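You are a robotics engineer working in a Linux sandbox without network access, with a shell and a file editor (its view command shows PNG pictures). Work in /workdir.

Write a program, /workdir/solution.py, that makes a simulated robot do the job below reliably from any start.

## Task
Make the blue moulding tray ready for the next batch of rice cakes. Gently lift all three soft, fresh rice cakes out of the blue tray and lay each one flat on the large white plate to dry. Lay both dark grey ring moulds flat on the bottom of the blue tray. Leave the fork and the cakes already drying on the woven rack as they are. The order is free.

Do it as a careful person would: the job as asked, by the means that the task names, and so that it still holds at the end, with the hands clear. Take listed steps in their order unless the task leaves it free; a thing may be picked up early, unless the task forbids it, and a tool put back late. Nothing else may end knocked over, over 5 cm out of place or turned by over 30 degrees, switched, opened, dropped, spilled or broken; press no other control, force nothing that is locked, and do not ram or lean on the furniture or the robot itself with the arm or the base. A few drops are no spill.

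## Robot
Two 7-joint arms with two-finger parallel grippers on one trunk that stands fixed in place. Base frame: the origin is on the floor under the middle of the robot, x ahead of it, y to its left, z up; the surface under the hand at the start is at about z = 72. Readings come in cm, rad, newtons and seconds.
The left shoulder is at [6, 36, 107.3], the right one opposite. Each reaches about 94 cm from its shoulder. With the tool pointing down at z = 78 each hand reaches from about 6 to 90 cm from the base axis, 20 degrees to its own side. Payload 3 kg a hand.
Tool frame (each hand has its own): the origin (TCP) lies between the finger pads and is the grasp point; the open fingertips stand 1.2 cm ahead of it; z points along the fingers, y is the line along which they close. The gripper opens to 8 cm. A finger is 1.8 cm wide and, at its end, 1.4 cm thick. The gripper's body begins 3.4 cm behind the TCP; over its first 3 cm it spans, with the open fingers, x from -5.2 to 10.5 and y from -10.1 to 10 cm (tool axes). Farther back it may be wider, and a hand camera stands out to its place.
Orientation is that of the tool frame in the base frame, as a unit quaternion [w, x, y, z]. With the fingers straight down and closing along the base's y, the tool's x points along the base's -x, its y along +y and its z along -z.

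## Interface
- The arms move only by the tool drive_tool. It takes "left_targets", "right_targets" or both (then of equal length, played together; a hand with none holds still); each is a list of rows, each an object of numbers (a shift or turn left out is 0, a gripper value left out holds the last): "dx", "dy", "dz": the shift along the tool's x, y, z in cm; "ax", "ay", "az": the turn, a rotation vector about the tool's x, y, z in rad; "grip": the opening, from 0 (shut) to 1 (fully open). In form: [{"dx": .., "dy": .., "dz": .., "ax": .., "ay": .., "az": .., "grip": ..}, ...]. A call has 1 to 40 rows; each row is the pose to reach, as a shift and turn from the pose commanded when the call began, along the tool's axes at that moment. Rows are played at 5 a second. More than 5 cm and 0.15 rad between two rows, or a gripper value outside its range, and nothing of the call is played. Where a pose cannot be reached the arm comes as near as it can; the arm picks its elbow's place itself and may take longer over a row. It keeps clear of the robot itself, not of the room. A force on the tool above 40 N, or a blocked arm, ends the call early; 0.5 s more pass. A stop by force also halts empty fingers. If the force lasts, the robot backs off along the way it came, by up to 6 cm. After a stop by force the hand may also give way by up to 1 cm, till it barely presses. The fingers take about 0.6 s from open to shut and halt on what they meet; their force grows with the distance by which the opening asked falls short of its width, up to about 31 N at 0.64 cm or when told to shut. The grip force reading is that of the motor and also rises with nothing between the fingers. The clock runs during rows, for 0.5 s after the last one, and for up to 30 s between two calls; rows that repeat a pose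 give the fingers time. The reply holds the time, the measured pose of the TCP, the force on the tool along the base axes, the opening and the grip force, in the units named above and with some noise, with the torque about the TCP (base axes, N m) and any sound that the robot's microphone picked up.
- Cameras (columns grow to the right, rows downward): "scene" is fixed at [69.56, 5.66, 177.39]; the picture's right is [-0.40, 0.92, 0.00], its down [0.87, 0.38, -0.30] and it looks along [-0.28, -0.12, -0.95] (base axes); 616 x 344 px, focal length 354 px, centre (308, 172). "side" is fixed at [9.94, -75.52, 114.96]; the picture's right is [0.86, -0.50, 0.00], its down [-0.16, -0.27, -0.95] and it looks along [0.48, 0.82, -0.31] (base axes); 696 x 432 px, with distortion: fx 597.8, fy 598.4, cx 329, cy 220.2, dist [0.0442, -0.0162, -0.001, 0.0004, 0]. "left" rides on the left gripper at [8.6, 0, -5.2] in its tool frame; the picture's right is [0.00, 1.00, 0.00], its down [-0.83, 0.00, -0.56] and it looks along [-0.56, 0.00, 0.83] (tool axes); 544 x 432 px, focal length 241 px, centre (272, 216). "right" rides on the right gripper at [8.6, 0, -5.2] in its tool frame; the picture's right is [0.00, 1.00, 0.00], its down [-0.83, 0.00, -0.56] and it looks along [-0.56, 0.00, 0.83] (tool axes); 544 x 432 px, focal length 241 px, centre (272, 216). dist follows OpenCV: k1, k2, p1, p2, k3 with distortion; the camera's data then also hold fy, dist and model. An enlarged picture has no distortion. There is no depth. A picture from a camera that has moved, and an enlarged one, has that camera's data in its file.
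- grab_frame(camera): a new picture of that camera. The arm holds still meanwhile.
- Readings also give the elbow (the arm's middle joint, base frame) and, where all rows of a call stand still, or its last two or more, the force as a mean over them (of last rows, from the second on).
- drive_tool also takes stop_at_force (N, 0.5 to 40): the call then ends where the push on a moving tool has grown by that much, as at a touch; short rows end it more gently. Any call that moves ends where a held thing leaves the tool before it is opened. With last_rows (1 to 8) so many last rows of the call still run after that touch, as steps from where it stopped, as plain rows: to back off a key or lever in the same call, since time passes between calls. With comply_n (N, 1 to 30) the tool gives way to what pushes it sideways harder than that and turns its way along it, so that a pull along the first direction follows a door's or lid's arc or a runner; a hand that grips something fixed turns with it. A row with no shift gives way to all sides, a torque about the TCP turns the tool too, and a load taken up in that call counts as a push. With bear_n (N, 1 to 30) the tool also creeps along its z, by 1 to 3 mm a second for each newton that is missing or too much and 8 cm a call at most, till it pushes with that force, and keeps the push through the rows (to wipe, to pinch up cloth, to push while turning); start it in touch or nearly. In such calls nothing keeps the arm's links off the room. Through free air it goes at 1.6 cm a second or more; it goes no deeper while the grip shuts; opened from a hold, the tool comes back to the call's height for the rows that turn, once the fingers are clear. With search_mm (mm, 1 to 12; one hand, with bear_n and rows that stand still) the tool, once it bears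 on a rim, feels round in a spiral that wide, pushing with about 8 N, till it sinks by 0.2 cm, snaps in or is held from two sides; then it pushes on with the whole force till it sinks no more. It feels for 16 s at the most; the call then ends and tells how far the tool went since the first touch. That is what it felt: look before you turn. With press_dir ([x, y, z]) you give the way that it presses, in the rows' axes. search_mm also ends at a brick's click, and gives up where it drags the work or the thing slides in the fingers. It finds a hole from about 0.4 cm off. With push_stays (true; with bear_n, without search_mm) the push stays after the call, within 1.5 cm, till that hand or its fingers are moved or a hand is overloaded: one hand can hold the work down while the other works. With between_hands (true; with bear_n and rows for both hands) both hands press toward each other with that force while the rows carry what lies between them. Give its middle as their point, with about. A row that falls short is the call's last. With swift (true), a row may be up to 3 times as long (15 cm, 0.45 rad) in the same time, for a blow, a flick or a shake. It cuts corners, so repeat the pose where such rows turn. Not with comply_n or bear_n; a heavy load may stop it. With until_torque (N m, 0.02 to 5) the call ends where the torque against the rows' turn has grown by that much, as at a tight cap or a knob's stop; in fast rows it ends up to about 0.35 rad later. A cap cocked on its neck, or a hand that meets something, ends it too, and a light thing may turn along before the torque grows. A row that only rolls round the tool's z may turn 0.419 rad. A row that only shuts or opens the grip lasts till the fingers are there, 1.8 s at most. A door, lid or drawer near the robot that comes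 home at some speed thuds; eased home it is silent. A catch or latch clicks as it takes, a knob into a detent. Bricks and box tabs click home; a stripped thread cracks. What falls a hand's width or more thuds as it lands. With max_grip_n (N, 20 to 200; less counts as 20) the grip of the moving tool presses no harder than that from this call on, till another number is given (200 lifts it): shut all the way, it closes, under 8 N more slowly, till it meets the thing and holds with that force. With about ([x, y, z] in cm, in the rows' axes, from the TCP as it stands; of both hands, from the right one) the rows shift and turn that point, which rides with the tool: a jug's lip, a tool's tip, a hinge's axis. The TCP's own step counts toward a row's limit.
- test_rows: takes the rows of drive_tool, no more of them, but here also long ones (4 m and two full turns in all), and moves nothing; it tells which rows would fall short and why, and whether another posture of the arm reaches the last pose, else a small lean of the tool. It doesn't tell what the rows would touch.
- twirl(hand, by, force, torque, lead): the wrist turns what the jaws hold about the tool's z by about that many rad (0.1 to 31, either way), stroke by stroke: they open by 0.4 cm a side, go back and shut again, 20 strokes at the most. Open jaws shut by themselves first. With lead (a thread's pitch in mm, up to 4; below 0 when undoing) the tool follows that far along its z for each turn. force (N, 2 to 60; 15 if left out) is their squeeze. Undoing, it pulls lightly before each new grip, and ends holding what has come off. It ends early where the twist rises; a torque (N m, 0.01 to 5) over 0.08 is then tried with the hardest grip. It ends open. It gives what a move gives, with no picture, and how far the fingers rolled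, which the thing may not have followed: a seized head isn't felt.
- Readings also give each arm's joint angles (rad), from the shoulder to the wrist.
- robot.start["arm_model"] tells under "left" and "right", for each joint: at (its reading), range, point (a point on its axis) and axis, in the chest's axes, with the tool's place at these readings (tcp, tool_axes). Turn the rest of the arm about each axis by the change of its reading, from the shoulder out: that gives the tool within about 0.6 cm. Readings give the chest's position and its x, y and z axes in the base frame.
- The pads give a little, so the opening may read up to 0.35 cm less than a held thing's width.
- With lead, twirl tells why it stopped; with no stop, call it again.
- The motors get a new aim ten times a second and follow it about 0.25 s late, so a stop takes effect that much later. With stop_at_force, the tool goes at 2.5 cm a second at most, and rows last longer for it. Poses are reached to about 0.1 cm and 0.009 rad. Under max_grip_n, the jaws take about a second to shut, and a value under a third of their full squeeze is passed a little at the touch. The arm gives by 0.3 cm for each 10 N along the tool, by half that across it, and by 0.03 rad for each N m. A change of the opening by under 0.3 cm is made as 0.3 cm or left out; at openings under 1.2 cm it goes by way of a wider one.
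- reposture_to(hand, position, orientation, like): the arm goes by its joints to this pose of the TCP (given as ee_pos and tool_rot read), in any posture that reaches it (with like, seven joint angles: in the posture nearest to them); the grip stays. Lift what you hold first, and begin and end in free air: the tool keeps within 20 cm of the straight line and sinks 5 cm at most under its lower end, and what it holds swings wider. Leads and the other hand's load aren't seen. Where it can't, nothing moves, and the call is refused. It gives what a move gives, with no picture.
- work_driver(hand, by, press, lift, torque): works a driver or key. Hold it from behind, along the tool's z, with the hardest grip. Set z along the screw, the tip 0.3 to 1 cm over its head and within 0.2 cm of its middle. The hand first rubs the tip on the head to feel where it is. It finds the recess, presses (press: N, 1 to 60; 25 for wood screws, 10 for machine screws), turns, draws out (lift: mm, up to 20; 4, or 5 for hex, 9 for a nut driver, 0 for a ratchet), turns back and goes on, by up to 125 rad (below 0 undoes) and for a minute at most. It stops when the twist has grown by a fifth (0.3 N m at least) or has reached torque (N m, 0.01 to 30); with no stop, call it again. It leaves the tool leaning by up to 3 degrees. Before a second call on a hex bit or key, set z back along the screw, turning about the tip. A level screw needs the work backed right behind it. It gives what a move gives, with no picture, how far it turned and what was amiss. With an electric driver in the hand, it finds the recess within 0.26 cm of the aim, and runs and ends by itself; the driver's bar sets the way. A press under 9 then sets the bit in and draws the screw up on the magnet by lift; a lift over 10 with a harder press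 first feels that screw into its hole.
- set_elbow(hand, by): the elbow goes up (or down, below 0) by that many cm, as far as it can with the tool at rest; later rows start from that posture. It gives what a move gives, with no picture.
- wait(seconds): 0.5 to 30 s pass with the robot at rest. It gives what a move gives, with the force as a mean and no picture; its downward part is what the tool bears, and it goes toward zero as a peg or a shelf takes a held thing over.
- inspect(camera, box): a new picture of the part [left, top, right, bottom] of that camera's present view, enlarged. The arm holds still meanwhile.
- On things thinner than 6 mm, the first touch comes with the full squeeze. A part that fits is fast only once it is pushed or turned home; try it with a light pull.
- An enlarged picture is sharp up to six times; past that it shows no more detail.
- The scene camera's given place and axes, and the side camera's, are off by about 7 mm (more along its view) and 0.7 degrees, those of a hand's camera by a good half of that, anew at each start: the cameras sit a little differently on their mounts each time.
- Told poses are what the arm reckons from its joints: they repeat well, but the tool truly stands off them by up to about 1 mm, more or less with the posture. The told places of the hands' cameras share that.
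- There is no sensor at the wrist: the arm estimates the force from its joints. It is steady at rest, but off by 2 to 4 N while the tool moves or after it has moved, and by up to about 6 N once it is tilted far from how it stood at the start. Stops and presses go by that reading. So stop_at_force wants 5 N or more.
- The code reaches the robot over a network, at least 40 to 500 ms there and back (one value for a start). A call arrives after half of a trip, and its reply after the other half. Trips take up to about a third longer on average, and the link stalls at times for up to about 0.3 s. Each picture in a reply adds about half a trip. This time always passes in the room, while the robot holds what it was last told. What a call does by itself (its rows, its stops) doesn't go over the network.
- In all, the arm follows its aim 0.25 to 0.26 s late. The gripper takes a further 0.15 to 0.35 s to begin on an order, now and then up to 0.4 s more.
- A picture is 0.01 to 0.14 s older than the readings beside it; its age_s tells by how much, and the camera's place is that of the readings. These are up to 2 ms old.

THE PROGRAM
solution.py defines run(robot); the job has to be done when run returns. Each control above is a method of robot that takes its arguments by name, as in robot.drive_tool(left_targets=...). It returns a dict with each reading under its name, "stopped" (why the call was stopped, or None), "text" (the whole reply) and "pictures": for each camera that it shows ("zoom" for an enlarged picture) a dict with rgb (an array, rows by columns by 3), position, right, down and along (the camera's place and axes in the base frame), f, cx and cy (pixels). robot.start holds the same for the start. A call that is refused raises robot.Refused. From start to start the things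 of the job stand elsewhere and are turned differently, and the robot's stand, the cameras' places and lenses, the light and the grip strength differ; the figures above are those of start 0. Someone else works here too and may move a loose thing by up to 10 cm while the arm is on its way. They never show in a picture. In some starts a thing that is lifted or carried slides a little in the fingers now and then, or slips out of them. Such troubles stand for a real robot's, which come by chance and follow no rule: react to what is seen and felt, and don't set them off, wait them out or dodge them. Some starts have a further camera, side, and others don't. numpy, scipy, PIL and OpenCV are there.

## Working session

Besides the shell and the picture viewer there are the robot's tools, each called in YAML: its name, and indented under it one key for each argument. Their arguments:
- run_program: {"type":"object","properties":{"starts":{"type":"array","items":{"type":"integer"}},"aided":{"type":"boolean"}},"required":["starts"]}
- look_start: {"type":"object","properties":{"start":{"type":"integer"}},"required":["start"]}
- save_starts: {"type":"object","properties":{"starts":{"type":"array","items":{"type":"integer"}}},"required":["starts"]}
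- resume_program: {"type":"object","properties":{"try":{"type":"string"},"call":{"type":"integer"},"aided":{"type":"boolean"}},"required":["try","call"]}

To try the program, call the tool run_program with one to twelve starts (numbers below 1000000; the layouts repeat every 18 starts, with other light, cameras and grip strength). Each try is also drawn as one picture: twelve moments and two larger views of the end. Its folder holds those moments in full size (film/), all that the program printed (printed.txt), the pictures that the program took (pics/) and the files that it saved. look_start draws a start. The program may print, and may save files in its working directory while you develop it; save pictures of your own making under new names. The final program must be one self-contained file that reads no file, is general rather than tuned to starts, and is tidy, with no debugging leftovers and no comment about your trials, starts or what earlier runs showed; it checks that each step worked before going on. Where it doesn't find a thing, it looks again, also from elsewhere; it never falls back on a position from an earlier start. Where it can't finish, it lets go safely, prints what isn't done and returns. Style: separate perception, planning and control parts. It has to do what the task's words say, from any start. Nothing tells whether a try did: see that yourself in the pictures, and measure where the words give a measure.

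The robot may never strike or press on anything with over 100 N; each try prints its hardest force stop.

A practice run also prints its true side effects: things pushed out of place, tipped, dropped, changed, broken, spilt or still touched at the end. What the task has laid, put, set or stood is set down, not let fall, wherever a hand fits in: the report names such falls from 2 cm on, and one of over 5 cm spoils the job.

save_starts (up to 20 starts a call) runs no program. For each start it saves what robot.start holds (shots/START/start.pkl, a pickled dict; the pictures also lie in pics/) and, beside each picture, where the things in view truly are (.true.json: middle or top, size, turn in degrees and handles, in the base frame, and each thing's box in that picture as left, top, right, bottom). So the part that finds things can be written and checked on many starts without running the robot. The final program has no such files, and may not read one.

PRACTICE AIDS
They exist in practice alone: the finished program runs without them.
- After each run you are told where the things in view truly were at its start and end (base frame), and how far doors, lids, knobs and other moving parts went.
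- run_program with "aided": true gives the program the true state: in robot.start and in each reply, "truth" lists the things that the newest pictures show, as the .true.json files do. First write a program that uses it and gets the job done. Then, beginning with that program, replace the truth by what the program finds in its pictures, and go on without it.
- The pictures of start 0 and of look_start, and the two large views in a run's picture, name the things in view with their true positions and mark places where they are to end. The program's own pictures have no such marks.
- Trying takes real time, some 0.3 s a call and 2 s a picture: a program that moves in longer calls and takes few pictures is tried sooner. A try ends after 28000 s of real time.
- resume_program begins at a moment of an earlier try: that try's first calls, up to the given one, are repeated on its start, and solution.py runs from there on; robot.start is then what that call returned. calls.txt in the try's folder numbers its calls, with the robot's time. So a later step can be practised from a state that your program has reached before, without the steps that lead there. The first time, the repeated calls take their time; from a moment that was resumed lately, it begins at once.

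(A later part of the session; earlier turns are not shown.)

```bash
cd /workdir; cat src/a_head.py src/b_perception.py
```

```text
"""Move the three fresh rice cakes from the blue tray to the white plate, then lay the two
ring moulds in the tray.

Lengths are in cm, angles in rad, places in the robot's base frame. The parts are:
perception (pictures to things), planning (things to hand poses), control (hand poses to
robot calls) and the job, which surveys, moves one thing and surveys again till all is done.
"""
from contextlib import suppress
from dataclasses import dataclass, field, replace
from itertools import combinations, product

import cv2
import numpy as np
from scipy.optimize import minimize
from scipy.spatial.transform import Rotation


@dataclass(frozen=True)
class Kind:
    """A kind of thing to be moved. Its outline shows at the height of its waist. Approach and
    release are openings of the hand; gap is the room left under the fingers as they let go."""
    name: str
    count: int
    destination: str
    radius: float
    height: float
    waist: float
    approach: float
    release: float
    gap: float


CAKE = Kind("rice cake", 3, "plate", radius=2.5, height=1.7, waist=0.65,
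            approach=6.4, release=5.3, gap=0.5)
RING = Kind("ring mould", 2, "tray", radius=2.95, height=1.2, waist=0.6,
            approach=7.4, release=7.0, gap=0.2)
RING_WALL = 0.35
# How much lower a ring may hang once it has tilted in the fingers.
RING_DROOP = 1.8
# A cake is too soft to be felt, so it is held by a set opening that only just carries it. It
# does not spring back, so each further squeeze has to be a step narrower.
CAKE_HOLD, CAKE_HOLD_STEP = 4.05, 0.35

# What the things lie on.
RACK_Z = 72.0
PLATE_RADIUS, PLATE_WELL, PLATE_SHOULDER = 13.55, 6.7, 8.8
PLATE_FLOOR_Z, PLATE_SHOULDER_Z, PLATE_RIM_Z = 72.8, 74.25, 74.8
TRAY_HALF, TRAY_CORNER = np.array([18.15, 14.0]), 3.0
TRAY_FLOOR_Z, TRAY_RIM_Z = 72.35, 77.25
TRAY_RIM_WIDTH, TRAY_WALL_INSET = 1.3, 3.2

# The robot. The hand's measures are in its tool frame.
SIDES = {"left": 1, "right": -1}
SHOULDER = np.array([6.0, 36.0, 107.3])
WRIST_REACH, WRIST_BACK, WRIST_ASIDE = (26.0, 71.3), 20.73, 8.8
WRIST_TURN, WRIST_TURN_MIDDLE = 2.65, np.pi / 4
FULL_OPENING = 8.0
LINK_COLOUR = np.array([0.96, 1.0, 1.04])
CAMERA_PLACE = np.array([8.645, 0.0, -5.22])
CAMERA_AXES = np.array([[0.0, 1.0, 0.0], [-0.8271, 0.0, -0.562], [-0.562, 0.0, 0.8271]])


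class StepFailed(Exception):
    """A step did not have its effect. The job looks again and goes on from what it sees."""


class NoRoom(StepFailed):
    """There is no place to lay a thing down."""


def unit(angle):
    return np.stack([np.cos(angle), np.sin(angle)], -1)


def circle(count):
    return unit(np.arange(count) * 2 * np.pi / count)


def grid(centre, half, step):
    ticks = np.arange(-half, half + step / 2, step)
    return np.stack(np.meshgrid(centre[0] + ticks, centre[1] + ticks, indexing="ij"), -1)


def at_height(xy, z):
    xy = np.asarray(xy, float)
    return np.concatenate([xy, np.broadcast_to(z, xy.shape[:-1])[..., None]], -1)


def distance(a, b):
    """Horizontal distance."""
    return np.linalg.norm(np.asarray(a)[..., :2] - np.asarray(b)[..., :2], axis=-1)


@dataclass
class Tray:
    xy: np.ndarray
    yaw: float
    rim_z = TRAY_RIM_Z
    floor_inset = TRAY_WALL_INSET

    @property
    def axes(self):
        return np.array([unit(self.yaw), unit(self.yaw + np.pi / 2)])

    def inset(self, xy):
        """How far points lie inside the outer edge (below 0: outside)."""
        beyond = np.abs((np.asarray(xy) - self.xy) @ self.axes.T) - (TRAY_HALF - TRAY_CORNER)
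        return (TRAY_CORNER - np.linalg.norm(np.maximum(beyond, 0), axis=-1)
                - np.minimum(beyond.max(-1), 0))

    def height(self, xy):
        return np.interp(self.inset(xy), [TRAY_RIM_WIDTH, TRAY_WALL_INSET],
                         [TRAY_RIM_Z, TRAY_FLOOR_Z])

    def outline(self):
        """Points along the four straight outer edges, and their outward normals."""
        points, normals = [], []
        for axis, sign in product((0, 1), (1, -1)):
            length = TRAY_HALF[1 - axis] - TRAY_CORNER
            for along in np.arange(-length, length, 0.7):
                normals.append(sign * self.axes[axis])
                points.append(self.xy + normals[-1] * TRAY_HALF[axis]
                              + along * self.axes[1 - axis])
        return np.array(points), np.array(normals)


@dataclass
class Plate:
    xy: np.ndarray
    rim_z = PLATE_RIM_Z
    floor_inset = PLATE_RADIUS - PLATE_WELL

    def inset(self, xy):
        """How far points lie inside the outer edge (below 0: outside)."""
        return PLATE_RADIUS - distance(xy, self.xy)

    def height(self, xy):
        return np.interp(distance(xy, self.xy), [PLATE_WELL, PLATE_SHOULDER, PLATE_RADIUS],
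                         [PLATE_FLOOR_Z, PLATE_SHOULDER_Z, PLATE_RIM_Z])


@dataclass(eq=False)
class Thing:
    """A cake or a ring on a support ("tray", "plate" or "rack"), whose height there is ground.
    Its match is the share of its outline that was seen."""
    kind: Kind
    support: str
    xy: np.ndarray
    ground: float
    match: float = 0.0

    def among(self, things):
        """Whether one of these things lies at the same place."""
        return any(distance(self.xy, other.xy) < 2 for other in things)


@dataclass
class Scene:
    """What is known of the work place. Dishes are the tray and the plate, by name. To be left
    alone are the clutter in the tray (its top points) and the drying cakes (their middles)."""
    dishes: dict = field(default_factory=dict)
    things: list = field(default_factory=list)
    clutter: np.ndarray = field(default_factory=lambda: np.zeros((0, 3)))
    drying: list = field(default_factory=list)

    def of_kind(self, kind):
        return [thing for thing in self.things if thing.kind is kind]

    def on(self, support):
        return [thing for thing in self.things if thing.support == support]

    def without(self, thing):
        return replace(self, things=[other for other in self.things if other is not thing])

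    def ground(self, support, xy):
        return RACK_Z if support == "rack" else float(self.dishes[support].height(xy))

    def covers(self, thing):
        """Whether the rim of a dish reaches over a thing that lies beside it."""
        return any(dish.inset(thing.xy) > -thing.kind.radius
                   for name, dish in self.dishes.items() if name != thing.support)

    def add(self, things):
        """Take in newly seen things; each replaces what was known at its place."""
        self.things = things + [old for old in self.things if not old.among(things)]

    def keep_best_seen(self):
        """Keep no more things of each kind than there are."""
        self.things = [thing for kind in (CAKE, RING) for thing in
                       sorted(self.of_kind(kind), key=lambda thing: -thing.match)[:kind.count]]

    def trim_drying(self):
        """No drying cake lies where one of the things does."""
        self.drying = [place for place in self.drying if all(
            distance(place, thing.xy) > thing.kind.radius + 1.5 for thing in self.things)]

    def move_dish(self, name, dish):
        """Take in the new place of a dish. What lies in it has gone along."""
        shift = dish.xy - self.dishes[name].xy
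        self.dishes[name] = dish
        for thing in self.on(name):
            thing.xy = thing.xy + shift
        if name == "tray":
            self.clutter = self.clutter + at_height(shift, 0)


# ---------------------------------------------------------------------------- perception

OUTLINE_BLUR = 0.6


def blur(image, sigma):
    return cv2.GaussianBlur(image.astype(np.float32), (0, 0), sigma)


def disc(radius, step):
    return cv2.getStructuringElement(cv2.MORPH_ELLIPSE, (2 * round(radius / step) + 1,) * 2)


def lookup(image, pixels):
    """Interpolated values of an image at pixel places given in an array of rows by columns."""
    return cv2.remap(image, (pixels - 0.5).astype(np.float32), None, cv2.INTER_LINEAR)


def tool_pixels(picture, points, mount_error):
    """Where points of the tool frame show in a hand camera's picture."""
    local = (points - CAMERA_PLACE - mount_error) @ CAMERA_AXES.T
    return picture["f"] * local[..., :2] / local[..., 2:] + [picture["cx"], picture["cy"]]


def measure_mount_error(picture, opening):
    """How far the camera truly sits from its told place, from the outline of the dark finger
    pads. Gives the shift in the tool frame and the quality of the match."""
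    inner, outer = opening / 2 + 0.05, opening / 2 + 0.94
    shoulder, front, back, low, high = opening / 2 + 0.82, 0.88, -0.82, 0.93, -0.59
    edges = np.array([[(front, outer, low), (front, outer, high)],
                      [(front, shoulder, high), (back, shoulder, high)],
                      [(front, inner, low), (front, outer, low)],
                      [(back, shoulder, high), (back, inner, high)]])
    edges = np.concatenate([edges, edges * [1, -1, 1]])
    pads = np.repeat([[front, opening / 2 + 0.5, high], [front, -opening / 2 - 0.5, high]], 4, 0)
    ends = tool_pixels(picture, edges, 0)
    normals = (ends[:, 1] - ends[:, 0])[:, ::-1] * [-1, 1]
    normals /= np.linalg.norm(normals, axis=1, keepdims=True)
    normals *= np.sign(((ends[:, 0] - tool_pixels(picture, pads, 0)) * normals).sum(1))[:, None]
    shares = np.linspace(0.12, 0.88, 10)[:, None]
    points = (edges[:, :1] + shares * (edges[:, 1:] - edges[:, :1])).reshape(-1, 3)
    normals = np.repeat(normals, len(shares), 0)
    light = np.log(blur(picture["rgb"].max(2), 0.8) + 10)

    def match(shifts, gap, gain):
        pixels = tool_pixels(picture, points, shifts[:, None])
        rise = lookup(light, pixels + gap * normals) - lookup(light, pixels - gap * normals)
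        return np.tanh(gain * rise).mean(1)

    ticks = np.arange(-1.4, 1.41, 0.1)
    shifts = np.array(list(product(ticks, ticks, ticks)))
    rough = shifts[np.argmax(match(shifts, 2.5, 2.0))]
    fine = minimize(lambda shift: -match(shift[None], 1.2, 0.7)[0], rough, method="Nelder-Mead",
                    options={"initial_simplex": rough + 0.04 * np.eye(4, 3), "xatol": 0.003})
    return fine.x, -fine.fun


def measure_colour_gains(picture, opening, mount_error):
    """The gains for red, green and blue that take out a camera's colour cast, as it shows on the
    grey links of the fingers. A slight tint may come from the room, and is left."""
    link = np.linspace((0.9, opening / 2 + 1.2, -1.4), (0.9, opening / 2 + 1.9, -2.6), 20)
    pixels = tool_pixels(picture, np.array([link, link * [1, -1, 1]]), mount_error)
    colours = np.log((lookup(blur(picture["rgb"], 3), pixels) + 1) / LINK_COLOUR).reshape(-1, 3)
    cast = np.median(colours - colours.mean(1, keepdims=True), axis=0)
    return np.exp(np.clip(cast, -0.04, 0.04) - cast)


class View:
    """A hand camera's picture, as feature images that are read at points of the room."""

    def __init__(self, picture, mount_error, colour_gains, opening, holding=False):
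        self.picture, self.mount_error = picture, mount_error
        self.axes = np.array([picture["right"], picture["down"], picture["along"]], float)
        self.position = picture["position"] + (CAMERA_AXES @ mount_error) @ self.axes
        rgb = picture["rgb"] * colour_gains
        red, green, blue = np.moveaxis(np.log(blur(rgb, 1.0) + 12), 2, 0)
        self.light = np.log(blur(rgb.mean(2), 0.6) + 12)
        self.blue = np.minimum(green, blue) - red - 3 * np.maximum(green - blue - 0.08, 0)
        self.green = green - np.maximum(red, blue)
        self.cool = blue - red
        self.white = np.minimum(np.minimum(red, green), blue)
        self.uncovered = self._uncovered(opening, holding)

    def _uncovered(self, opening, holding):
        """The part of the picture that neither the hand nor its load hides."""
        mask = np.zeros(self.light.shape, np.uint8)
        mask[2:int(0.915 * len(mask)), 2:-2] = 1
        levels = [(1.3, 1.1, -0.2, 1.7), (-0.8, 1.1, -0.2, 1.8), (-3.5, 1.5, 0.6, 3.2)]
        solids = [[(x * half, side * (opening / 2 + y), z)
                   for z, half, *span in pair for x in (1, -1) for y in span]
                  for side in (1, -1) for pair in (levels[:2], levels[1:])]
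        if holding:
            solids.append(np.concatenate([at_height(3.3 * circle(16), z) for z in (-0.7, 2.0)]))
        for solid in solids:
            pixels = tool_pixels(self.picture, np.array(solid), self.mount_error)
            cv2.fillConvexPoly(mask, cv2.convexHull(np.round(pixels).astype(np.int32)), 0)
        return mask

    def pixels(self, points):
        local = (points - self.position) @ self.axes.T
        pixels = self.picture["f"] * local[..., :2] / np.maximum(local[..., 2:], 1e-3)
        return np.clip(pixels + [self.picture["cx"], self.picture["cy"]], 0, self.light.shape[::-1])

    def sees(self, points):
        """Which points of the room are in sight."""
        columns, rows = np.moveaxis(self.pixels(points).astype(int), -1, 0)
        return np.pad(self.uncovered, (0, 1))[rows, columns] > 0

    def read(self, feature, xy, z):
        """A feature's values at points (rows by columns) of height z, and which are in sight."""
        points = at_height(xy, z)
        return lookup(feature, self.pixels(points)), self.sees(points)

    def slant(self, xy, z):
        """Sideways run of the line of sight for each cm of height."""
        return (xy - self.position[:2]) / (self.position[2] - z)

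    def footprint(self, half, step):
        """A grid over the piece of the work top that the camera looks at."""
        ahead = self.axes[2] - 0.2 * self.axes[1]
        middle = self.position + ahead * (RACK_Z - self.position[2]) / ahead[2]
        return grid(middle[:2], half, step)

    def scale(self, xy, z):
        """Pixels for each cm at a place."""
        return self.picture["f"] / max((at_height(xy, z) - self.position) @ self.axes[2], 5.0)

    def grain(self, scale):
        """Feature image of rice grains: how much the light varies in the direction in which it
        varies least, so that the edges of shadows do not count."""
        down, across = np.gradient(blur(self.light, 0.05 * scale))
        a, b, c = (blur(term, 0.2 * scale) for term in (down ** 2, across ** 2, down * across))
        return scale * np.sqrt(np.maximum(a + b - np.hypot(a - b, 2 * c), 0))


def edge_offsets(view, feature, points, normals, z, reach, least):
    """Where the feature falls most steeply along each normal, and whether it falls by least.
    Also tells which of these lines are in sight."""
    steps = np.linspace(-reach, reach, 41)
    values, seen = view.read(feature, points[:, None] + steps[:, None] * normals[:, None], z)
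    values = cv2.blur(values, (3, 1))
    fall = np.maximum(values[:, :-4] - values[:, 4:], 0)
    near_peak = np.abs(np.arange(fall.shape[1]) - fall.argmax(1)[:, None]) <= 3
    weights = fall ** 2 * near_peak + 1e-12
    offsets = (weights * steps[2:-2]).sum(1) / weights.sum(1)
    seen = seen.all(1)
< truncated lines 353-394 >
...ne
        tray = Tray(tray.xy + change[:2], tray.yaw + change[2] / 10)
    return tray


def find_tray(view):
    """The tray: a blue rectangle of the right size, wholly in sight."""
    step = 0.3
    xy = view.footprint(50, step)
    blue, seen = view.read(view.blue, xy, TRAY_RIM_Z)
    mask = cv2.morphologyEx(((blue > 0.3) & seen).astype(np.uint8), cv2.MORPH_OPEN, np.ones((3, 3)))
    count, labels, stats, _ = cv2.connectedComponentsWithStats(mask)
    if count < 2:
        return None
    patch = xy[labels == 1 + stats[1:, cv2.CC_STAT_AREA].argmax()].astype(np.float32)
    centre, size, degrees = cv2.minAreaRect(patch)
    if np.abs(np.sort(size)[::-1] - 2 * TRAY_HALF).max() > 2.5:
        return None
    return track_tray(view, Tray(np.array(centre), np.radians(degrees + 90 * (size[1] > size[0]))))


def track_plate(view, plate):
    """The plate's place refined on its outline, or None if the outline is not there."""
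    normals = circle(96)
    for span in (1.5, 1.0):
        points = plate.xy + PLATE_RADIUS * normals
        offsets, found, seen = edge_offsets(view, view.white, points, normals, PLATE_RIM_Z,
                                            span, 0.06)
        rise = (view.slant(points, PLATE_RIM_Z) * normals).sum(1)
        change, agree = robust_solve(np.column_stack([normals, rise]), offsets, found, 0.2,
                                     [0.3, 0.3, 0.5])
        if agree.sum() < max(0.6 * seen.sum(), 20) or abs(change[2]) > 1.2:
            return None
        plate = Plate(plate.xy + change[:2])
    return plate


def find_plate(view):
    """The plate: a disc of the right size that is whiter than what lies round it."""
    step = 0.5
    xy = view.footprint(60, step)
    white, seen = view.read(view.white, xy, PLATE_RIM_Z)
    inner, outer = (shifted(white, PLATE_RADIUS + d, 48, step) for d in (-0.9, 0.9))
    both = np.logical_and(*(shifted(seen, PLATE_RADIUS + d, 48, step) for d in (-0.9, 0.9)))
    score = (np.tanh((inner - outer) / 0.3) * both).sum(0) / np.maximum(both.sum(0), 22)
    plates = (track_plate(view, Plate(place)) for place in peaks(score, xy, 0.5, 4)[:3])
    return next(filter(None, plates), None)


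FIND_DISH = {"tray": find_tray, "plate": find_plate}


def support_map(view, scene, support, step):
    """A grid over a support, the height of its ground, and the cells that show that support."""
    if support == "rack":
        xy, ground = view.footprint(min(50, 1.6 * (view.position[2] - RACK_Z)), step), RACK_Z
    else:
        centre = scene.dishes[support].xy
        xy, ground = grid(centre, 22, step), scene.ground(support, centre)
    level = ground + 0.7
    shows = view.sees(at_height(xy, level))
    for name, dish in scene.dishes.items():
        inset = dish.inset(xy - view.slant(xy, level) * (dish.rim_z - level))
        shows &= inset > 0.7 if name == support else (inset < -0.3) | (support == "tray")
    return xy, ground, shows


def cake_feature(view, support, place, z):
    """The feature in which rice stands out from this support, and by how much at least."""
    scale = view.scale(place, z)
    if support == "tray":
        return -view.blue, 0.3
    if support == "plate":
        return np.log(view.grain(scale) + 0.02) - 6 * blur(view.cool, 0.15 * scale), 1.2
    evenly_light = cv2.morphologyEx(view.light, cv2.MORPH_OPEN, disc(0.9, 1 / scale))
    return blur(view.cool + 0.25 * evenly_light, 0.15 * scale), 0.2


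def ring_feature(view, support):
    """The feature in which a ring stands out from this support, and by how much at least."""
    if support == "tray":
        return -view.blue, 0.12
    if support == "plate":
        return -view.white, 0.3
    return view.cool, 0.05


def outline_offsets(view, scene, kind, support, points, normals, z, span):
    """Where the outline of a thing lies along these normals, and where it was found. What
    overhangs the plate's rim is seen against the rack."""
    if kind is RING:
        feature, contrast = ring_feature(view, support)
        return edge_offsets(view, feature, points, normals, z, span, 0.4 * contrast)[:2]
    feature, contrast = cake_feature(view, support, points.mean(0), z)
    offsets, found, _ = edge_offsets(view, feature, points, normals, z, span, 0.12 * contrast)
    if support == "plate":
        beyond = scene.dishes[support].inset(points + 0.5 * normals) < 0
        if beyond.any():
            offsets[beyond], found[beyond] = outline_offsets(
                view, scene, kind, "rack", points[beyond], normals[beyond], z, span)
    return offsets, found


def refine(view, scene, kind, support, xy):
    """A thing measured on its outline near a place, or None if no such outline is there."""
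    level = scene.ground(support, xy) + kind.waist
    half_height, enough = (0.35, 0.6) if kind is CAKE else (RING.height / 2, 0.45)
    normals = circle(48)
    oval = unit(2 * np.arctan2(normals[:, 1], normals[:, 0]))
    terms = np.column_stack([normals, np.ones(len(normals)), oval])
    for span in (1.0, 0.7, 0.7, 0.7):
        smear = half_height * np.abs(normals @ view.slant(xy, level))
        points = xy + (kind.radius + smear)[:, None] * normals
        offsets, found = outline_offsets(view, scene, kind, support, points, normals, level, span)
        change, agree = robust_solve(terms, offsets, found, 0.18, [0.1, 0.1, 0.3, 2.0, 2.0])
        xy = xy + change[:2]
    if agree.mean() < enough:
        return None
    return Thing(kind, support, xy, scene.ground(support, xy), agree.mean())


def cake_places(view, scene, support):
    """Middles of discs of rice. In a dish they stand out from the whole of it; on the patchy
    weave of the rack only from what lies next to them."""
    step = 0.2
    xy, ground, shows = support_map(view, scene, support, step)
    if not shows.any():
        return []
    feature, contrast = cake_feature(view, support, xy[shows].mean(0), ground)
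    values = view.read(feature, xy, ground + CAKE.waist)[0]
    if support != "rack":
        rice = blur(shows & (values > np.percentile(values[shows], 35) + contrast), 0.25 / step)
        depth = step * cv2.distanceTransform((rice > 0.5).astype(np.uint8), cv2.DIST_L2, 5)
        return peaks(np.where(depth < 4.5, blur(depth, 0.3 / step), 0), xy, 1.4, 3.6)
    radii = CAKE.radius - 0.6, CAKE.radius + 0.7
    inner, outer = (shifted(values, radius, 24, step) for radius in radii)
    both = np.logical_and(*(shifted(shows, radius, 24, step) for radius in radii))
    falls = np.clip((np.minimum(inner, blur(values, 3)) - outer) / contrast, -0.5, 1)
    score = shows * (falls * both).sum(0) / np.maximum(both.sum(0), 14)
    return peaks(blur(score, 1), xy, 0.48, 4)


def ring_places(view, scene, support):
    """Middles of grey circles that differ from the support both inside and outside."""
    step = 0.2
    xy, ground, shows = support_map(view, scene, support, step)
    feature, contrast = ring_feature(view, support)
    level = ground + RING.waist
    values = blur(view.read(feature, xy, level)[0], 0.6)
    shows &= view.read(view.green, xy, level)[0] < 0.12
    radius = RING.radius - RING_WALL / 2
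    wall, inner, outer = (shifted(values, radius + d, 20, step) for d in (0, -1.1, 1.1))
    standing_out = np.where(shifted(shows, radius, 20, step), wall - np.maximum(inner, outer), 0)
    return peaks(np.sort(standing_out, axis=0)[5:12].mean(0), xy, contrast, 4)


def find_things(view, scene, kind, support):
    """The things of one kind that a view shows on a support, the best seen first. A thing on the
    plate's rim may show only in part, so its middle is sought further out as well."""
    places = (cake_places if kind is CAKE else ring_places)(view, scene, support)
    if support == "plate":
        centre = scene.dishes[support].xy
        places += [centre + stretch * (place - centre) for place in places
                   for stretch in (1.1, 1.2) if distance(place, centre) > PLATE_SHOULDER]
    candidates = filter(None, (refine(view, scene, kind, support, place) for place in places))
    things = []
    for thing in sorted(candidates, key=lambda thing: -thing.match):
        if all(distance(thing.xy, other.xy) > 1.4 * kind.radius for other in things):
            things.append(thing)
    return things


def find_clutter(view, scene):
    """Top points of what else lies in the tray: the fork, but not loose grains."""
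    step = 0.25
    xy, ground, shows = support_map(view, scene, "tray", step)
    blue = view.read(view.blue, xy, ground + 0.6)[0]
    mask = shows & (blue < 0.75 * cv2.morphologyEx(blue, cv2.MORPH_CLOSE, np.ones((17, 17))))
    for thing in scene.things:
        mask &= distance(xy, thing.xy) > thing.kind.radius + OUTLINE_BLUR
    _, labels, stats, _ = cv2.connectedComponentsWithStats(mask.astype(np.uint8))
    mask &= stats[labels, cv2.CC_STAT_AREA] * step ** 2 > 3.5
    return at_height(xy[mask], ground + 1.5)


def observe(view, scene, support, kinds):
    """Add what a view shows on a support to the scene. Gives the things seen."""
    things = [thing for kind in kinds for thing in find_things(view, scene, kind, support)]
    scene.add(things)
    if support == "tray":
        out_of_sight = scene.clutter[~view.sees(scene.clutter)]
        scene.clutter = np.concatenate([find_clutter(view, scene), out_of_sight])
    return things


def read_scene(views):
    """The scene that some views show. Where they differ on a dish, the nearer view counts."""
    scene = Scene()
    for name, find in FIND_DISH.items():
        sightings = {distance(view.position, dish.xy): dish
                     for view, dish in zip(views, map(find, views)) if dish}
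        if sightings:
            scene.dishes[name] = sightings[min(sightings)]
    for name, dish in scene.dishes.items():
        for view in sorted(views, key=lambda view: -distance(view.position, dish.xy)):
            observe(view, scene, name, (CAKE, RING))
    rings = [ring for view in views for ring in find_things(view, scene, RING, "rack")]
    for ring in sorted(rings, key=lambda ring: ring.match):
        scene.add([ring])
    scene.keep_best_seen()
    scene.drying = [place for view in views for place in cake_places(view, scene, "rack")]
    scene.trim_drying()
    return scene


def add_covered_rings(scene, earlier):
    """A ring that a dish has been pushed over is hard to see. It is taken to lie where it did."""
    for ring in earlier.of_kind(RING):
        if (len(scene.of_kind(RING)) < RING.count and ring.support == "rack"
                and scene.covers(ring) and not ring.among(scene.things)):
            scene.add([ring])


def add_stray_cakes(views, scene, drying):
    """Add fresh cakes that have fallen onto the rack on the way from the tray to the plate.
    Drying holds the middles of the cakes that were on the rack at the outset."""
    way = np.linspace(scene.dishes["tray"].xy, scene.dishes["plate"].xy, 20)
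    strays = [cake for view in views for cake in find_things(view, scene, CAKE, "rack")
              if distance(way, cake.xy).min() < PLATE_RADIUS + CAKE.radius
              and all(distance(place, cake.xy) > CAKE.radius for place in drying)]
    for cake in sorted(strays, key=lambda cake: -cake.match):
        if len(scene.of_kind(CAKE)) < CAKE.count and not cake.among(scene.things):
            scene.add([cake])
    scene.trim_drying()


def missing(scene):
    """The names of what the job needs and the scene lacks."""
    return ([name for name in FIND_DISH if name not in scene.dishes]
            + [kind.name for kind in (CAKE, RING) if len(scene.of_kind(kind)) < kind.count])


def tray_stays(view, tray):
    """Whether, seen from close by, the blue ends where the tray's edge should be."""
    step = 0.5
    xy = grid(view.position, 22, step)
    blue, seen = view.read(view.blue, xy, TRAY_RIM_Z)
    slant = view.slant(xy, TRAY_RIM_Z)
    margin = 0.7 + 0.4 * np.linalg.norm(slant, axis=-1)
    at_rim, at_floor = tray.inset(xy), tray.inset(xy + slant * (TRAY_RIM_Z - TRAY_FLOOR_Z))
    lacking = (at_rim > margin) & (at_floor < TRAY_WALL_INSET) & (blue < 0.15)
    excess = (at_rim < -margin) & (at_floor < 0) & (blue > 0.3)
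    LOG("tray_stays", (seen & lacking).sum() * step ** 2, (seen & excess).sum() * step ** 2)  # DEV
    return (seen & (lacking | excess)).sum() * step ** 2 < 8


def plate_stays(view, plate):
    """Whether, seen from close by, the white ends where the plate's edge should be. The plate
    may stand a little askew, so a slanting view is given more leeway."""
    normals = circle(192)
    points = plate.xy + PLATE_RADIUS * normals
    leeway = 1 + np.abs((view.slant(points, PLATE_RIM_Z) * normals).sum(1, keepdims=True))
    _, found, seen = edge_offsets(view, view.white, points, leeway * normals, PLATE_RIM_Z,
                                  0.6, 0.06)
    LOG("plate outline", found.sum(), seen.sum())  # DEV
    return found.sum() >= 0.85 * seen.sum()


DISH_STAYS = {"tray": tray_stays, "plate": plate_stays}


def held_patch(view, feature, rows, columns):
    """The part of a feature image round the top of a cake between the fingers."""
    column, row = tool_pixels(view.picture, np.array([0.4, 0, 0.1]), view.mount_error).astype(int)
    return feature[row - rows:row + rows, column - columns:column + columns]


def shows_rice(view):
    """Whether grains of rice fill the space between the fingers."""
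    grain = view.grain(view.picture["f"] / np.linalg.norm(CAMERA_PLACE))
    LOG("grain", round(float(np.percentile(held_patch(view, grain, 20, 30), 25)), 2))  # DEV
    return np.percentile(held_patch(view, grain, 20, 30), 25) > 0.3


def shows_underside(view):
    """Whether a held cake is upside down. Its top is lumpy, while its underside is flat, with
    thin white grains in a tan ground."""
    fine, lumps, light, cool = (held_patch(view, feature, 20, 30).ravel() for feature in (
        view.light - blur(view.light, 1.5), blur(view.light, 3) - blur(view.light, 6),
        view.light - blur(view.light, 3), view.cool - blur(view.cool, 3)))
    LOG("under", round(float(fine.std() / lumps.std() * np.corrcoef(light, cool)[0, 1]), 2))  # DEV
    return fine.std() / lumps.std() * np.corrcoef(light, cool)[0, 1] > 1.4


def cake_slide(before, after, least_likeness=-1):
    """How far the pattern of grains between the fingers has slid from one view to the next.
    Infinity if it is not found again with the least likeness asked for."""
    likeness = cv2.matchTemplate(held_patch(after, blur(after.light, 1.0), 50, 45),
                                 held_patch(before, blur(before.light, 1.0), 20, 30),
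                                 cv2.TM_CCOEFF_NORMED)
    shift = np.unravel_index(likeness.argmax(), likeness.shape) - np.array(likeness.shape) // 2
    pixels_per_cm = before.picture["f"] * CAMERA_PLACE[0] / (CAMERA_PLACE @ CAMERA_PLACE)
    LOG("NCC", round(float(likeness.max()), 2), shift)  # DEV
    return np.linalg.norm(shift) / pixels_per_cm if likeness.max() > least_likeness else np.inf
```

```bash
cd /workdir; cat src/c_planning.py src/d_control.py
```

```text
# ------------------------------------------------------------------------------ planning

CARRY_Z, SURVEY_Z, TURNING_DISTANCE = 80.8, 112.0, 54.0
TILTS = [(0, 0.025), (0, -0.025)] + [(pitch, 0) for pitch in np.arange(-0.7, 0.35, 0.1)]
CROWDING_COSTS = {0.2: 12.0, 0.6: 2.5, 1.0: 1.0, 1.6: 0.4}
HIGHEST_COST, NO_PLACE_COST = 16.0, 150.0
OFF_CENTRE_GRIPS = (0.0, 0.7, -0.7, 1.4, -1.4, 2.0, -2.0)


@dataclass
class Pose:
    """A pose of the TCP. Its angles are heading, pitch and roll. With all three 0 the fingers
    point down and the camera looks ahead; a pitch below 0 raises the camera."""
    position: np.ndarray
    angles: np.ndarray

    def moved(self, by):
        return Pose(self.position + by, self.angles)

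    def raised(self, by):
        return self.moved([0, 0, by])

    def aloft(self, load=None):
        """The pose itself, or straight above it at the height at which this load is carried."""
        return self.raised(max(CARRY_Z + RING_DROOP * (load is RING) - self.position[2], 0))


def rotation(angles):
    return Rotation.from_euler("ZYX", np.multiply(angles, [1, -1, 1])).as_matrix() * [-1, 1, -1]


def shoulder(side):
    return SHOULDER * [1, SIDES[side], 1]


def nearer_side(*places):
    return min(SIDES, key=lambda side: distance(np.array(places), shoulder(side)).max())


def middle_heading(side, position):
    """The heading in the middle of the range through which the wrist can turn at a place."""
    offset = position - shoulder(side)
    return np.arctan2(offset[..., 1], offset[..., 0]) - SIDES[side] * WRIST_TURN_MIDDLE


def reachable(side, position, angles, slack=0.0):
    along = rotation(angles)[..., 2]
    offset = position - shoulder(side)
    aside = offset - along * (offset * along).sum(-1, keepdims=True)
    aside /= np.linalg.norm(aside, axis=-1, keepdims=True)
    stretch = np.linalg.norm(offset - WRIST_BACK * along - WRIST_ASIDE * aside, axis=-1)
    twist = np.abs(angles[..., 0] - middle_heading(side, position))
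    return ((WRIST_REACH[0] - slack < stretch) & (stretch < WRIST_REACH[1] + slack)
            & (twist < WRIST_TURN + slack / 4))


def camera_pose(xy, pitch):
    """The pose that puts the hand's camera high above a place."""
    angles = np.array([0.0, pitch, 0.0])
    return Pose(at_height(xy, SURVEY_Z) - rotation(angles) @ CAMERA_PLACE, angles)


def park_pose(side):
    return Pose(np.array([60.0, 45.0 * SIDES[side], 105.0]), np.zeros(3))


def hand_outline(narrow, wide):
    """Points on the underside of the hand, with the fingers anywhere between two openings."""
    def slab(x_range, y_range, z, step):
        ticks = [np.linspace(low, high, int(np.ceil((high - low) / step)) + 1)
                 for low, high in (x_range, y_range)]
        return at_height(list(product(*ticks)), z)

    finger = np.concatenate([slab((-half, half), (narrow / 2, wide / 2 + thickness), z, step)
                             for z, half, thickness, step in
                             ((1.2, 0.9, 1.4, 0.5), (-0.4, 1.0, 1.9, 1.0), (-1.9, 1.3, 2.6, 1.0))])
    body = [slab((-2.0, 2.0), (-9.6, 9.6), -3.45, 1.0),
            slab((-3.2, 3.2), (-10.1, 10.1), -4.5, 2.0),
            slab((-5.2, -3.2), (-5.0, 5.0), -4.5, 1.2),
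            slab((3.2, 10.3), (-2.5, 2.5), -4.9, 1.2)]
    return np.concatenate([finger, finger * [1, -1, 1], *body])


class Terrain:
    """A height map of all that the hand could meet round a place."""
    HALF, STEP = 30, 0.2

    def __init__(self, scene, centre):
        xy = grid(centre, self.HALF, self.STEP)
        self.corner = xy[0, 0]
        height = np.full(xy.shape[:2], RACK_Z)
        for dish in scene.dishes.values():
            height = np.maximum(height, np.where(dish.inset(xy) > 0, dish.height(xy), 0))
        drying = [Thing(CAKE, "rack", place, RACK_Z) for place in scene.drying]
        for thing in scene.things + drying:
            if distance(thing.xy, centre) < self.HALF:
                covered = distance(xy, thing.xy) < thing.kind.radius
                height[covered] = np.maximum(height[covered], thing.ground + thing.kind.height)
        np.maximum.at(height, self._cells(scene.clutter), scene.clutter[:, 2])
        self.widened = {margin: cv2.dilate(height, disc(margin, self.STEP))
                        for margin in CROWDING_COSTS}

    def _cells(self, points):
        cells = np.round((points[..., :2] - self.corner) / self.STEP).astype(int)
        cells = np.clip(cells, 0, round(2 * self.HALF / self.STEP))
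        return cells[..., 0], cells[..., 1]

    def crowding(self, points):
        """For each set of points, a cost that grows as they come near to anything."""
        cells = self._cells(points)
        depths = {margin: (height[cells] - points[..., 2]).max(-1)
                  for margin, height in self.widened.items()}
        return sum(cost * np.clip(depths[margin] / 0.3, 0, 1)
                   for margin, cost in CROWDING_COSTS.items())


@dataclass(frozen=True)
class Stance:
    """How the fingers stand round a thing: their range of openings, how far ahead of the TCP its
    middle lies, and the gaps under the fingertips that will do, each with a cost."""
    openings: tuple
    depth: float
    gaps: dict


def grasp_stance(kind):
    return Stance((2 * kind.radius, kind.approach), 0.55, {0.02: 0.0, 0.37: 6.3})


def release_stance(kind):
    return Stance((kind.release - 1.2, kind.release), 1.3,
                  {kind.gap + more: 5 * more for more in (0.0, 0.4, 0.8, 1.3)})


class HandPlanner:
    """Chooses how the hand of one side stands with its fingers round a place. It prefers room,
    and angles like the given ones. Balks are earlier poses that could not be taken; their
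    headings are shunned."""

    def __init__(self, side, terrain, stance, like, balks):
        self.side, self.terrain, self.balks = side, terrain, balks
        options = np.array([(heading, *tilt, *gap) for heading, tilt, gap in
                            product(np.arange(-4.5, 4.6, 0.15), TILTS, stance.gaps.items())])
        changes = np.abs(options[:, :3] - like)
        costs = changes @ [0.12, 5.0, 120.0] + 2.0 * (changes[:, 1] > 0.05) + options[:, 4]
        order = np.argsort(costs)
        self.angles, self.costs = options[order, :3], costs[order]
        turns = rotation(self.angles)
        self.outlines = hand_outline(*stance.openings) @ turns.transpose(0, 2, 1)
        self.offsets = -stance.depth * turns[..., 2]
        self.offsets[:, 2] = options[order, 3] - self.outlines[..., 2].min(1)

    def best(self, xy, ground, ahead=0.0):
        """The cheapest pose and its cost; None and infinity where there is none. The fingers
        stand so far ahead of the place, along the heading."""
        positions = at_height(xy + ahead * unit(self.angles[:, 0]), ground) + self.offsets
        costs = self.costs + 1.5 * abs(ahead)
        for balk in self.balks:
            if distance(balk.position, xy) < 2:
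                costs += 4 * (np.abs(np.sin(self.angles[:, 0] - balk.angles[0])) < 0.4)
        options = np.flatnonzero(reachable(self.side, positions, self.angles))
        pose, least = None, HIGHEST_COST
        for batch in np.split(options, range(60, len(options), 60)):
            if not len(batch) or self.costs[batch[0]] >= least:
                break
            outlines = self.outlines[batch] + positions[batch, None]
            totals = costs[batch] + self.terrain.crowding(outlines)
            if totals.min() < least:
                chosen = batch[totals.argmin()]
                pose, least = Pose(positions[chosen], self.angles[chosen]), totals.min()
        return pose, least if pose else np.inf


def side_for(scene, thing):
    return nearer_side(thing.xy, scene.dishes[thing.kind.destination].xy)


def plan_grasp(scene, thing, side, heading, balks):
    """The pose in which to take a thing, and its cost. A ring under a rim may be gripped off its
    centre."""
    terrain = Terrain(scene.without(thing), thing.xy)
    planner = HandPlanner(side, terrain, grasp_stance(thing.kind), (heading, 0, 0), balks)
    grips = OFF_CENTRE_GRIPS if thing.kind is RING and scene.covers(thing) else [0.0]
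    return min((planner.best(thing.xy, thing.ground, ahead) for ahead in grips),
               key=lambda plan: plan[1])


def way_out(scene, thing):
    """The least sideways shift that frees a thing from under the rims of the dishes beside it,
    and keeps it off the drying cakes."""
    shifts = grid((0, 0), 6, 0.2).reshape(-1, 2)
    places, radius = thing.xy + shifts, thing.kind.radius
    covered = sum(np.maximum(dish.inset(places) + radius + 0.7, 0)
                  for name, dish in scene.dishes.items() if name != thing.support)
    to_drying = distance(places[:, None], np.reshape(scene.drying, (-1, 2))).min(1, initial=np.inf)
    bumping = np.maximum(radius + CAKE.radius - to_drying, 0)
    return shifts[np.argmin(distance(shifts, (0, 0)) + 4 * covered + 2 * bumping)]


def spot_options(scene, kind):
    """Places in the destination where a thing could lie flat, and a cost for each."""
    dish = scene.dishes[kind.destination]
    if kind is CAKE:
        radii = np.array([2.0, 3.7, 4.2, 4.7])
        spots = (dish.xy + radii[:, None, None] * circle(24)).reshape(-1, 2)
        return spots, np.repeat([1.0, 0.0, 0.5, 3.0], 24)
    spots = dish.xy + grid((0, 0), 10, 2.5).reshape(-1, 2) @ dish.axes
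    spots = spots[dish.inset(spots) > dish.floor_inset + kind.radius + 1.0]
    return spots, 0.05 * distance(spots, dish.xy)


def gap_cost(gap):
    """The cost of a gap between a laid thing and its neighbour."""
    return np.interp(gap, [0.1, 0.2, 0.6, 1.3, 3.0], [2 * NO_PLACE_COST, 12.0, 3.0, 0.3, 0.0])


def plan_set_down(scene, kind, side, like, balks):
    """The pose in which to lay a thing down so that room is left for those still to come."""
    dish, laid = scene.dishes[kind.destination], scene.on(kind.destination)
    spots, costs = spot_options(scene, kind)
    for thing in laid:
        costs = costs + gap_cost(distance(spots, thing.xy) - kind.radius - thing.kind.radius)
    to_clutter = distance(spots[:, None], scene.clutter).min(1, initial=np.inf)
    costs = costs + gap_cost(to_clutter - kind.radius - 1.0)
    spots, costs = spots[costs < HIGHEST_COST], costs[costs < HIGHEST_COST]
    planner = HandPlanner(side, Terrain(scene, dish.xy), release_stance(kind), like, balks)
    plans = [planner.best(spot, scene.ground(kind.destination, spot)) for spot in spots]
    costs = costs + [cost for _, cost in plans]
    if not np.isfinite(costs).any():
        raise NoRoom(f"no free place in reach for a {kind.name}")
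    costs = np.minimum(costs, NO_PLACE_COST)
    to_come = np.clip(kind.count - sum(thing.kind is kind for thing in laid), 1, len(spots))
    sets = np.array(list(combinations(range(len(spots)), to_come)))
    totals = costs[sets].sum(1)
    for first, second in combinations(sets.T, 2):
        totals += gap_cost(distance(spots[first], spots[second]) - 2 * kind.radius)
    chosen = [plans[index][0] for index in sets[totals.argmin()] if plans[index][0]]
    return min(chosen, key=lambda pose: (pose.angles[1], -distance(pose.position, shoulder(side))))


def lies_well(scene, thing):
    """Whether a thing lies on the level floor of its destination, and on nothing else."""
    if thing.support != thing.kind.destination:
        return False
    dish, radius = scene.dishes[thing.support], thing.kind.radius
    overhang = 1.2 if thing.kind is CAKE else 0.2
    return (dish.inset(thing.xy) > dish.floor_inset + radius - overhang
            and (distance(scene.clutter, thing.xy) > radius + OUTLINE_BLUR + 0.25).all()
            and all(distance(thing.xy, other.xy) > 0.85 * (radius + other.kind.radius)
                    for other in scene.on(thing.support) if other is not thing))


def next_in_turn(scene, things, to_lay_anew, balks):
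    """Cakes come before rings. Of these, first come those that must be laid anew, then those
    still to be brought, and last those that only seem to lie badly; among equals the easiest."""
    def turn(thing):
        return (thing.kind is RING, not thing.among(to_lay_anew),
                thing.support == thing.kind.destination)

    return min((thing for thing in things if turn(thing) == min(map(turn, things))),
               key=lambda thing: plan_grasp(scene, thing, side_for(scene, thing), 0, balks)[1])


def route(side, start, goal):
    """Poses from start to goal. If the hand cannot turn within reach on the straight way, it
    turns at an easy distance from the shoulder."""
    if all(reachable(side, pose.position, pose.angles, slack=0.4)
           for pose in eased_path([start, goal], 2.0, 0.1)):
        return [start, goal]
    outward = ((start.position + goal.position) / 2 - shoulder(side))[:2]
    place = at_height(shoulder(side)[:2] + TURNING_DISTANCE * outward / np.linalg.norm(outward),
                      max(start.position[2], goal.position[2]))
    return [start, Pose(place, start.angles), Pose(place, goal.angles), goal]


def eased_path(poses, step, turn):
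    """Poses along straight legs that start and end gently, at most step and turn apart."""
    knots = np.array([[*pose.position, *pose.angles] for pose in poses])
    legs = np.diff(knots, axis=0)
    efforts = np.maximum(np.linalg.norm(legs[:, :3], axis=1) / step,
                         np.abs(legs[:, 3:]).sum(1) / turn)
    marks = np.concatenate([[0], np.cumsum(efforts + 1e-6)])
    speeds = np.ones(int(np.ceil(marks[-1])) + 3)
    for count, share in enumerate((0.25, 0.5, 0.75)[:len(speeds) // 2]):
        speeds[[count, -1 - count]] = share
    samples = np.cumsum(speeds) * marks[-1] / speeds.sum()
    rows = np.column_stack([np.interp(samples, marks, column) for column in knots.T])
    return [Pose(row[:3], row[3:]) for row in rows]


# ------------------------------------------------------------------------------- control

FREE, LOADED, CAREFUL, CREEP = (4.0, 0.13), (1.8, 0.1), (0.5, 0.03), (0.15, 0.03)
ROWS_PER_CALL, TURN_PER_CALL = 40, 2.6
TOUCH_FORCE, BUMP_FORCE, GRIP_FORCE = 5, 10, 20
WOUND_UP = 1.5


def tool_row(start, pose):
    """A pose as a shift and a turn along the tool's axes at the start."""
    into_tool = rotation(start.angles).T
    shift = into_tool @ (pose.position - start.position)
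    turn = Rotation.from_matrix(into_tool @ rotation(pose.angles)).as_rotvec()
    return dict(zip(("dx", "dy", "dz", "ax", "ay", "az"), map(float, [*shift, *turn])))


class Arm:
    """One arm with its gripper and its camera. Paces are (cm, rad) for each row."""

    def __init__(self, robot, side):
        self.robot, self.side, self.readings = robot, side, robot.start
        first = robot.start["pictures"][side]
        self.mount_errors = [measure_mount_error(first, self.opening)]
        self.colour_gains = measure_colour_gains(first, self.opening, self.mount_error)
        self.load = None

    @property
    def pose(self):
        position = np.array(self.readings[f"{self.side}_ee_pos"], float)
        turn = Rotation.from_quat(np.roll(self.readings[f"{self.side}_tool_rot"], -1)).as_matrix()
        angles = Rotation.from_matrix(turn * [-1, 1, -1]).as_euler("ZYX") * [1, -1, 1]
        middle = middle_heading(self.side, position)
        angles[0] = middle + (angles[0] - middle + np.pi) % (2 * np.pi) - np.pi
        return Pose(position, angles)

    @property
    def opening(self):
        return self.readings[f"{self.side}_width"]

    @property
    def mount_error(self):
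        """The best of the measurements of the camera's mount."""
        return max(self.mount_errors, key=lambda entry: entry[1])[0]

    def look(self):
        picture = self.robot.grab_frame(camera=self.side)["pictures"][self.side]
        if self.opening > FULL_OPENING - 0.15 and len(self.mount_errors) < 5:
            self.mount_errors.append(measure_mount_error(picture, FULL_OPENING))
        return View(picture, self.mount_error, self.colour_gains, self.opening,
                    self.load is not None)

    def _drive(self, rows, **options):
        self.readings = self.robot.drive_tool(**{f"{self.side}_targets": rows}, **options)
        return not self.readings["stopped"]

    def is_at(self, pose):
        return (np.linalg.norm(self.pose.position - pose.position) < 1.0
                and np.abs(self.pose.angles - pose.angles).sum() < 0.1)

    def follow(self, poses, pace, **options):
        """Go through the poses. False if the hand was stopped or fell short."""
        path = eased_path([self.pose, *poses], *pace)
        while path:
            start, leg = self.pose, [path.pop(0)]
            while (path and len(leg) < ROWS_PER_CALL
                   and np.abs(path[0].angles - start.angles).sum() < TURN_PER_CALL):
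                leg.append(path.pop(0))
            if not (self._drive([tool_row(start, pose) for pose in leg], **options)
                    and self.is_at(leg[-1])):
                return False
        return True

    def travel(self, goal):
        """Go to a pose, or above it if it lies under the carrying height. Whether it got there."""
        return self.follow(route(self.side, self.pose.aloft(self.load), goal.aloft(self.load)),
                           LOADED if self.load else FREE)

    def unwind(self):
        """If the arm has wound itself up, take a posture like its first. For free air only."""
        first, now = (readings[f"{self.side}_joint angles"]
                      for readings in (self.robot.start, self.readings))
        if np.abs(np.subtract(now, first))[:3].max() > WOUND_UP:
            with suppress(self.robot.Refused):
                self.readings = self.robot.reposture_to(
                    hand=self.side, position=self.readings[f"{self.side}_ee_pos"],
                    orientation=self.readings[f"{self.side}_tool_rot"], like=first)

    def rise(self, by):
        return self.follow([self.pose.raised(by)], CAREFUL)

    def descend(self, goal, beyond, tolerance):
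        """Lower the hand to a pose, or by so much beyond it, unless it touches something first.
        A touch more than the tolerance above the pose is tried once more. Gives the height left."""
        self.follow([goal.raised(tolerance + 0.6)], CAREFUL, stop_at_force=BUMP_FORCE)
        for _ in range(2):
            self.follow([goal.raised(-beyond)], CREEP, stop_at_force=TOUCH_FORCE)
            height = self.pose.position[2] - goal.position[2]
            if height < tolerance:
                break
        return height

    def set_opening(self, width, **options):
        """Open or close the fingers; the order is repeated if they fall short of it."""
        way = np.sign(width - self.opening)
        for _ in range(2):
            self._drive([{"grip": width / FULL_OPENING}], **options)
            if width == 0 or way * (width - self.opening) < 0.2:
                return
```

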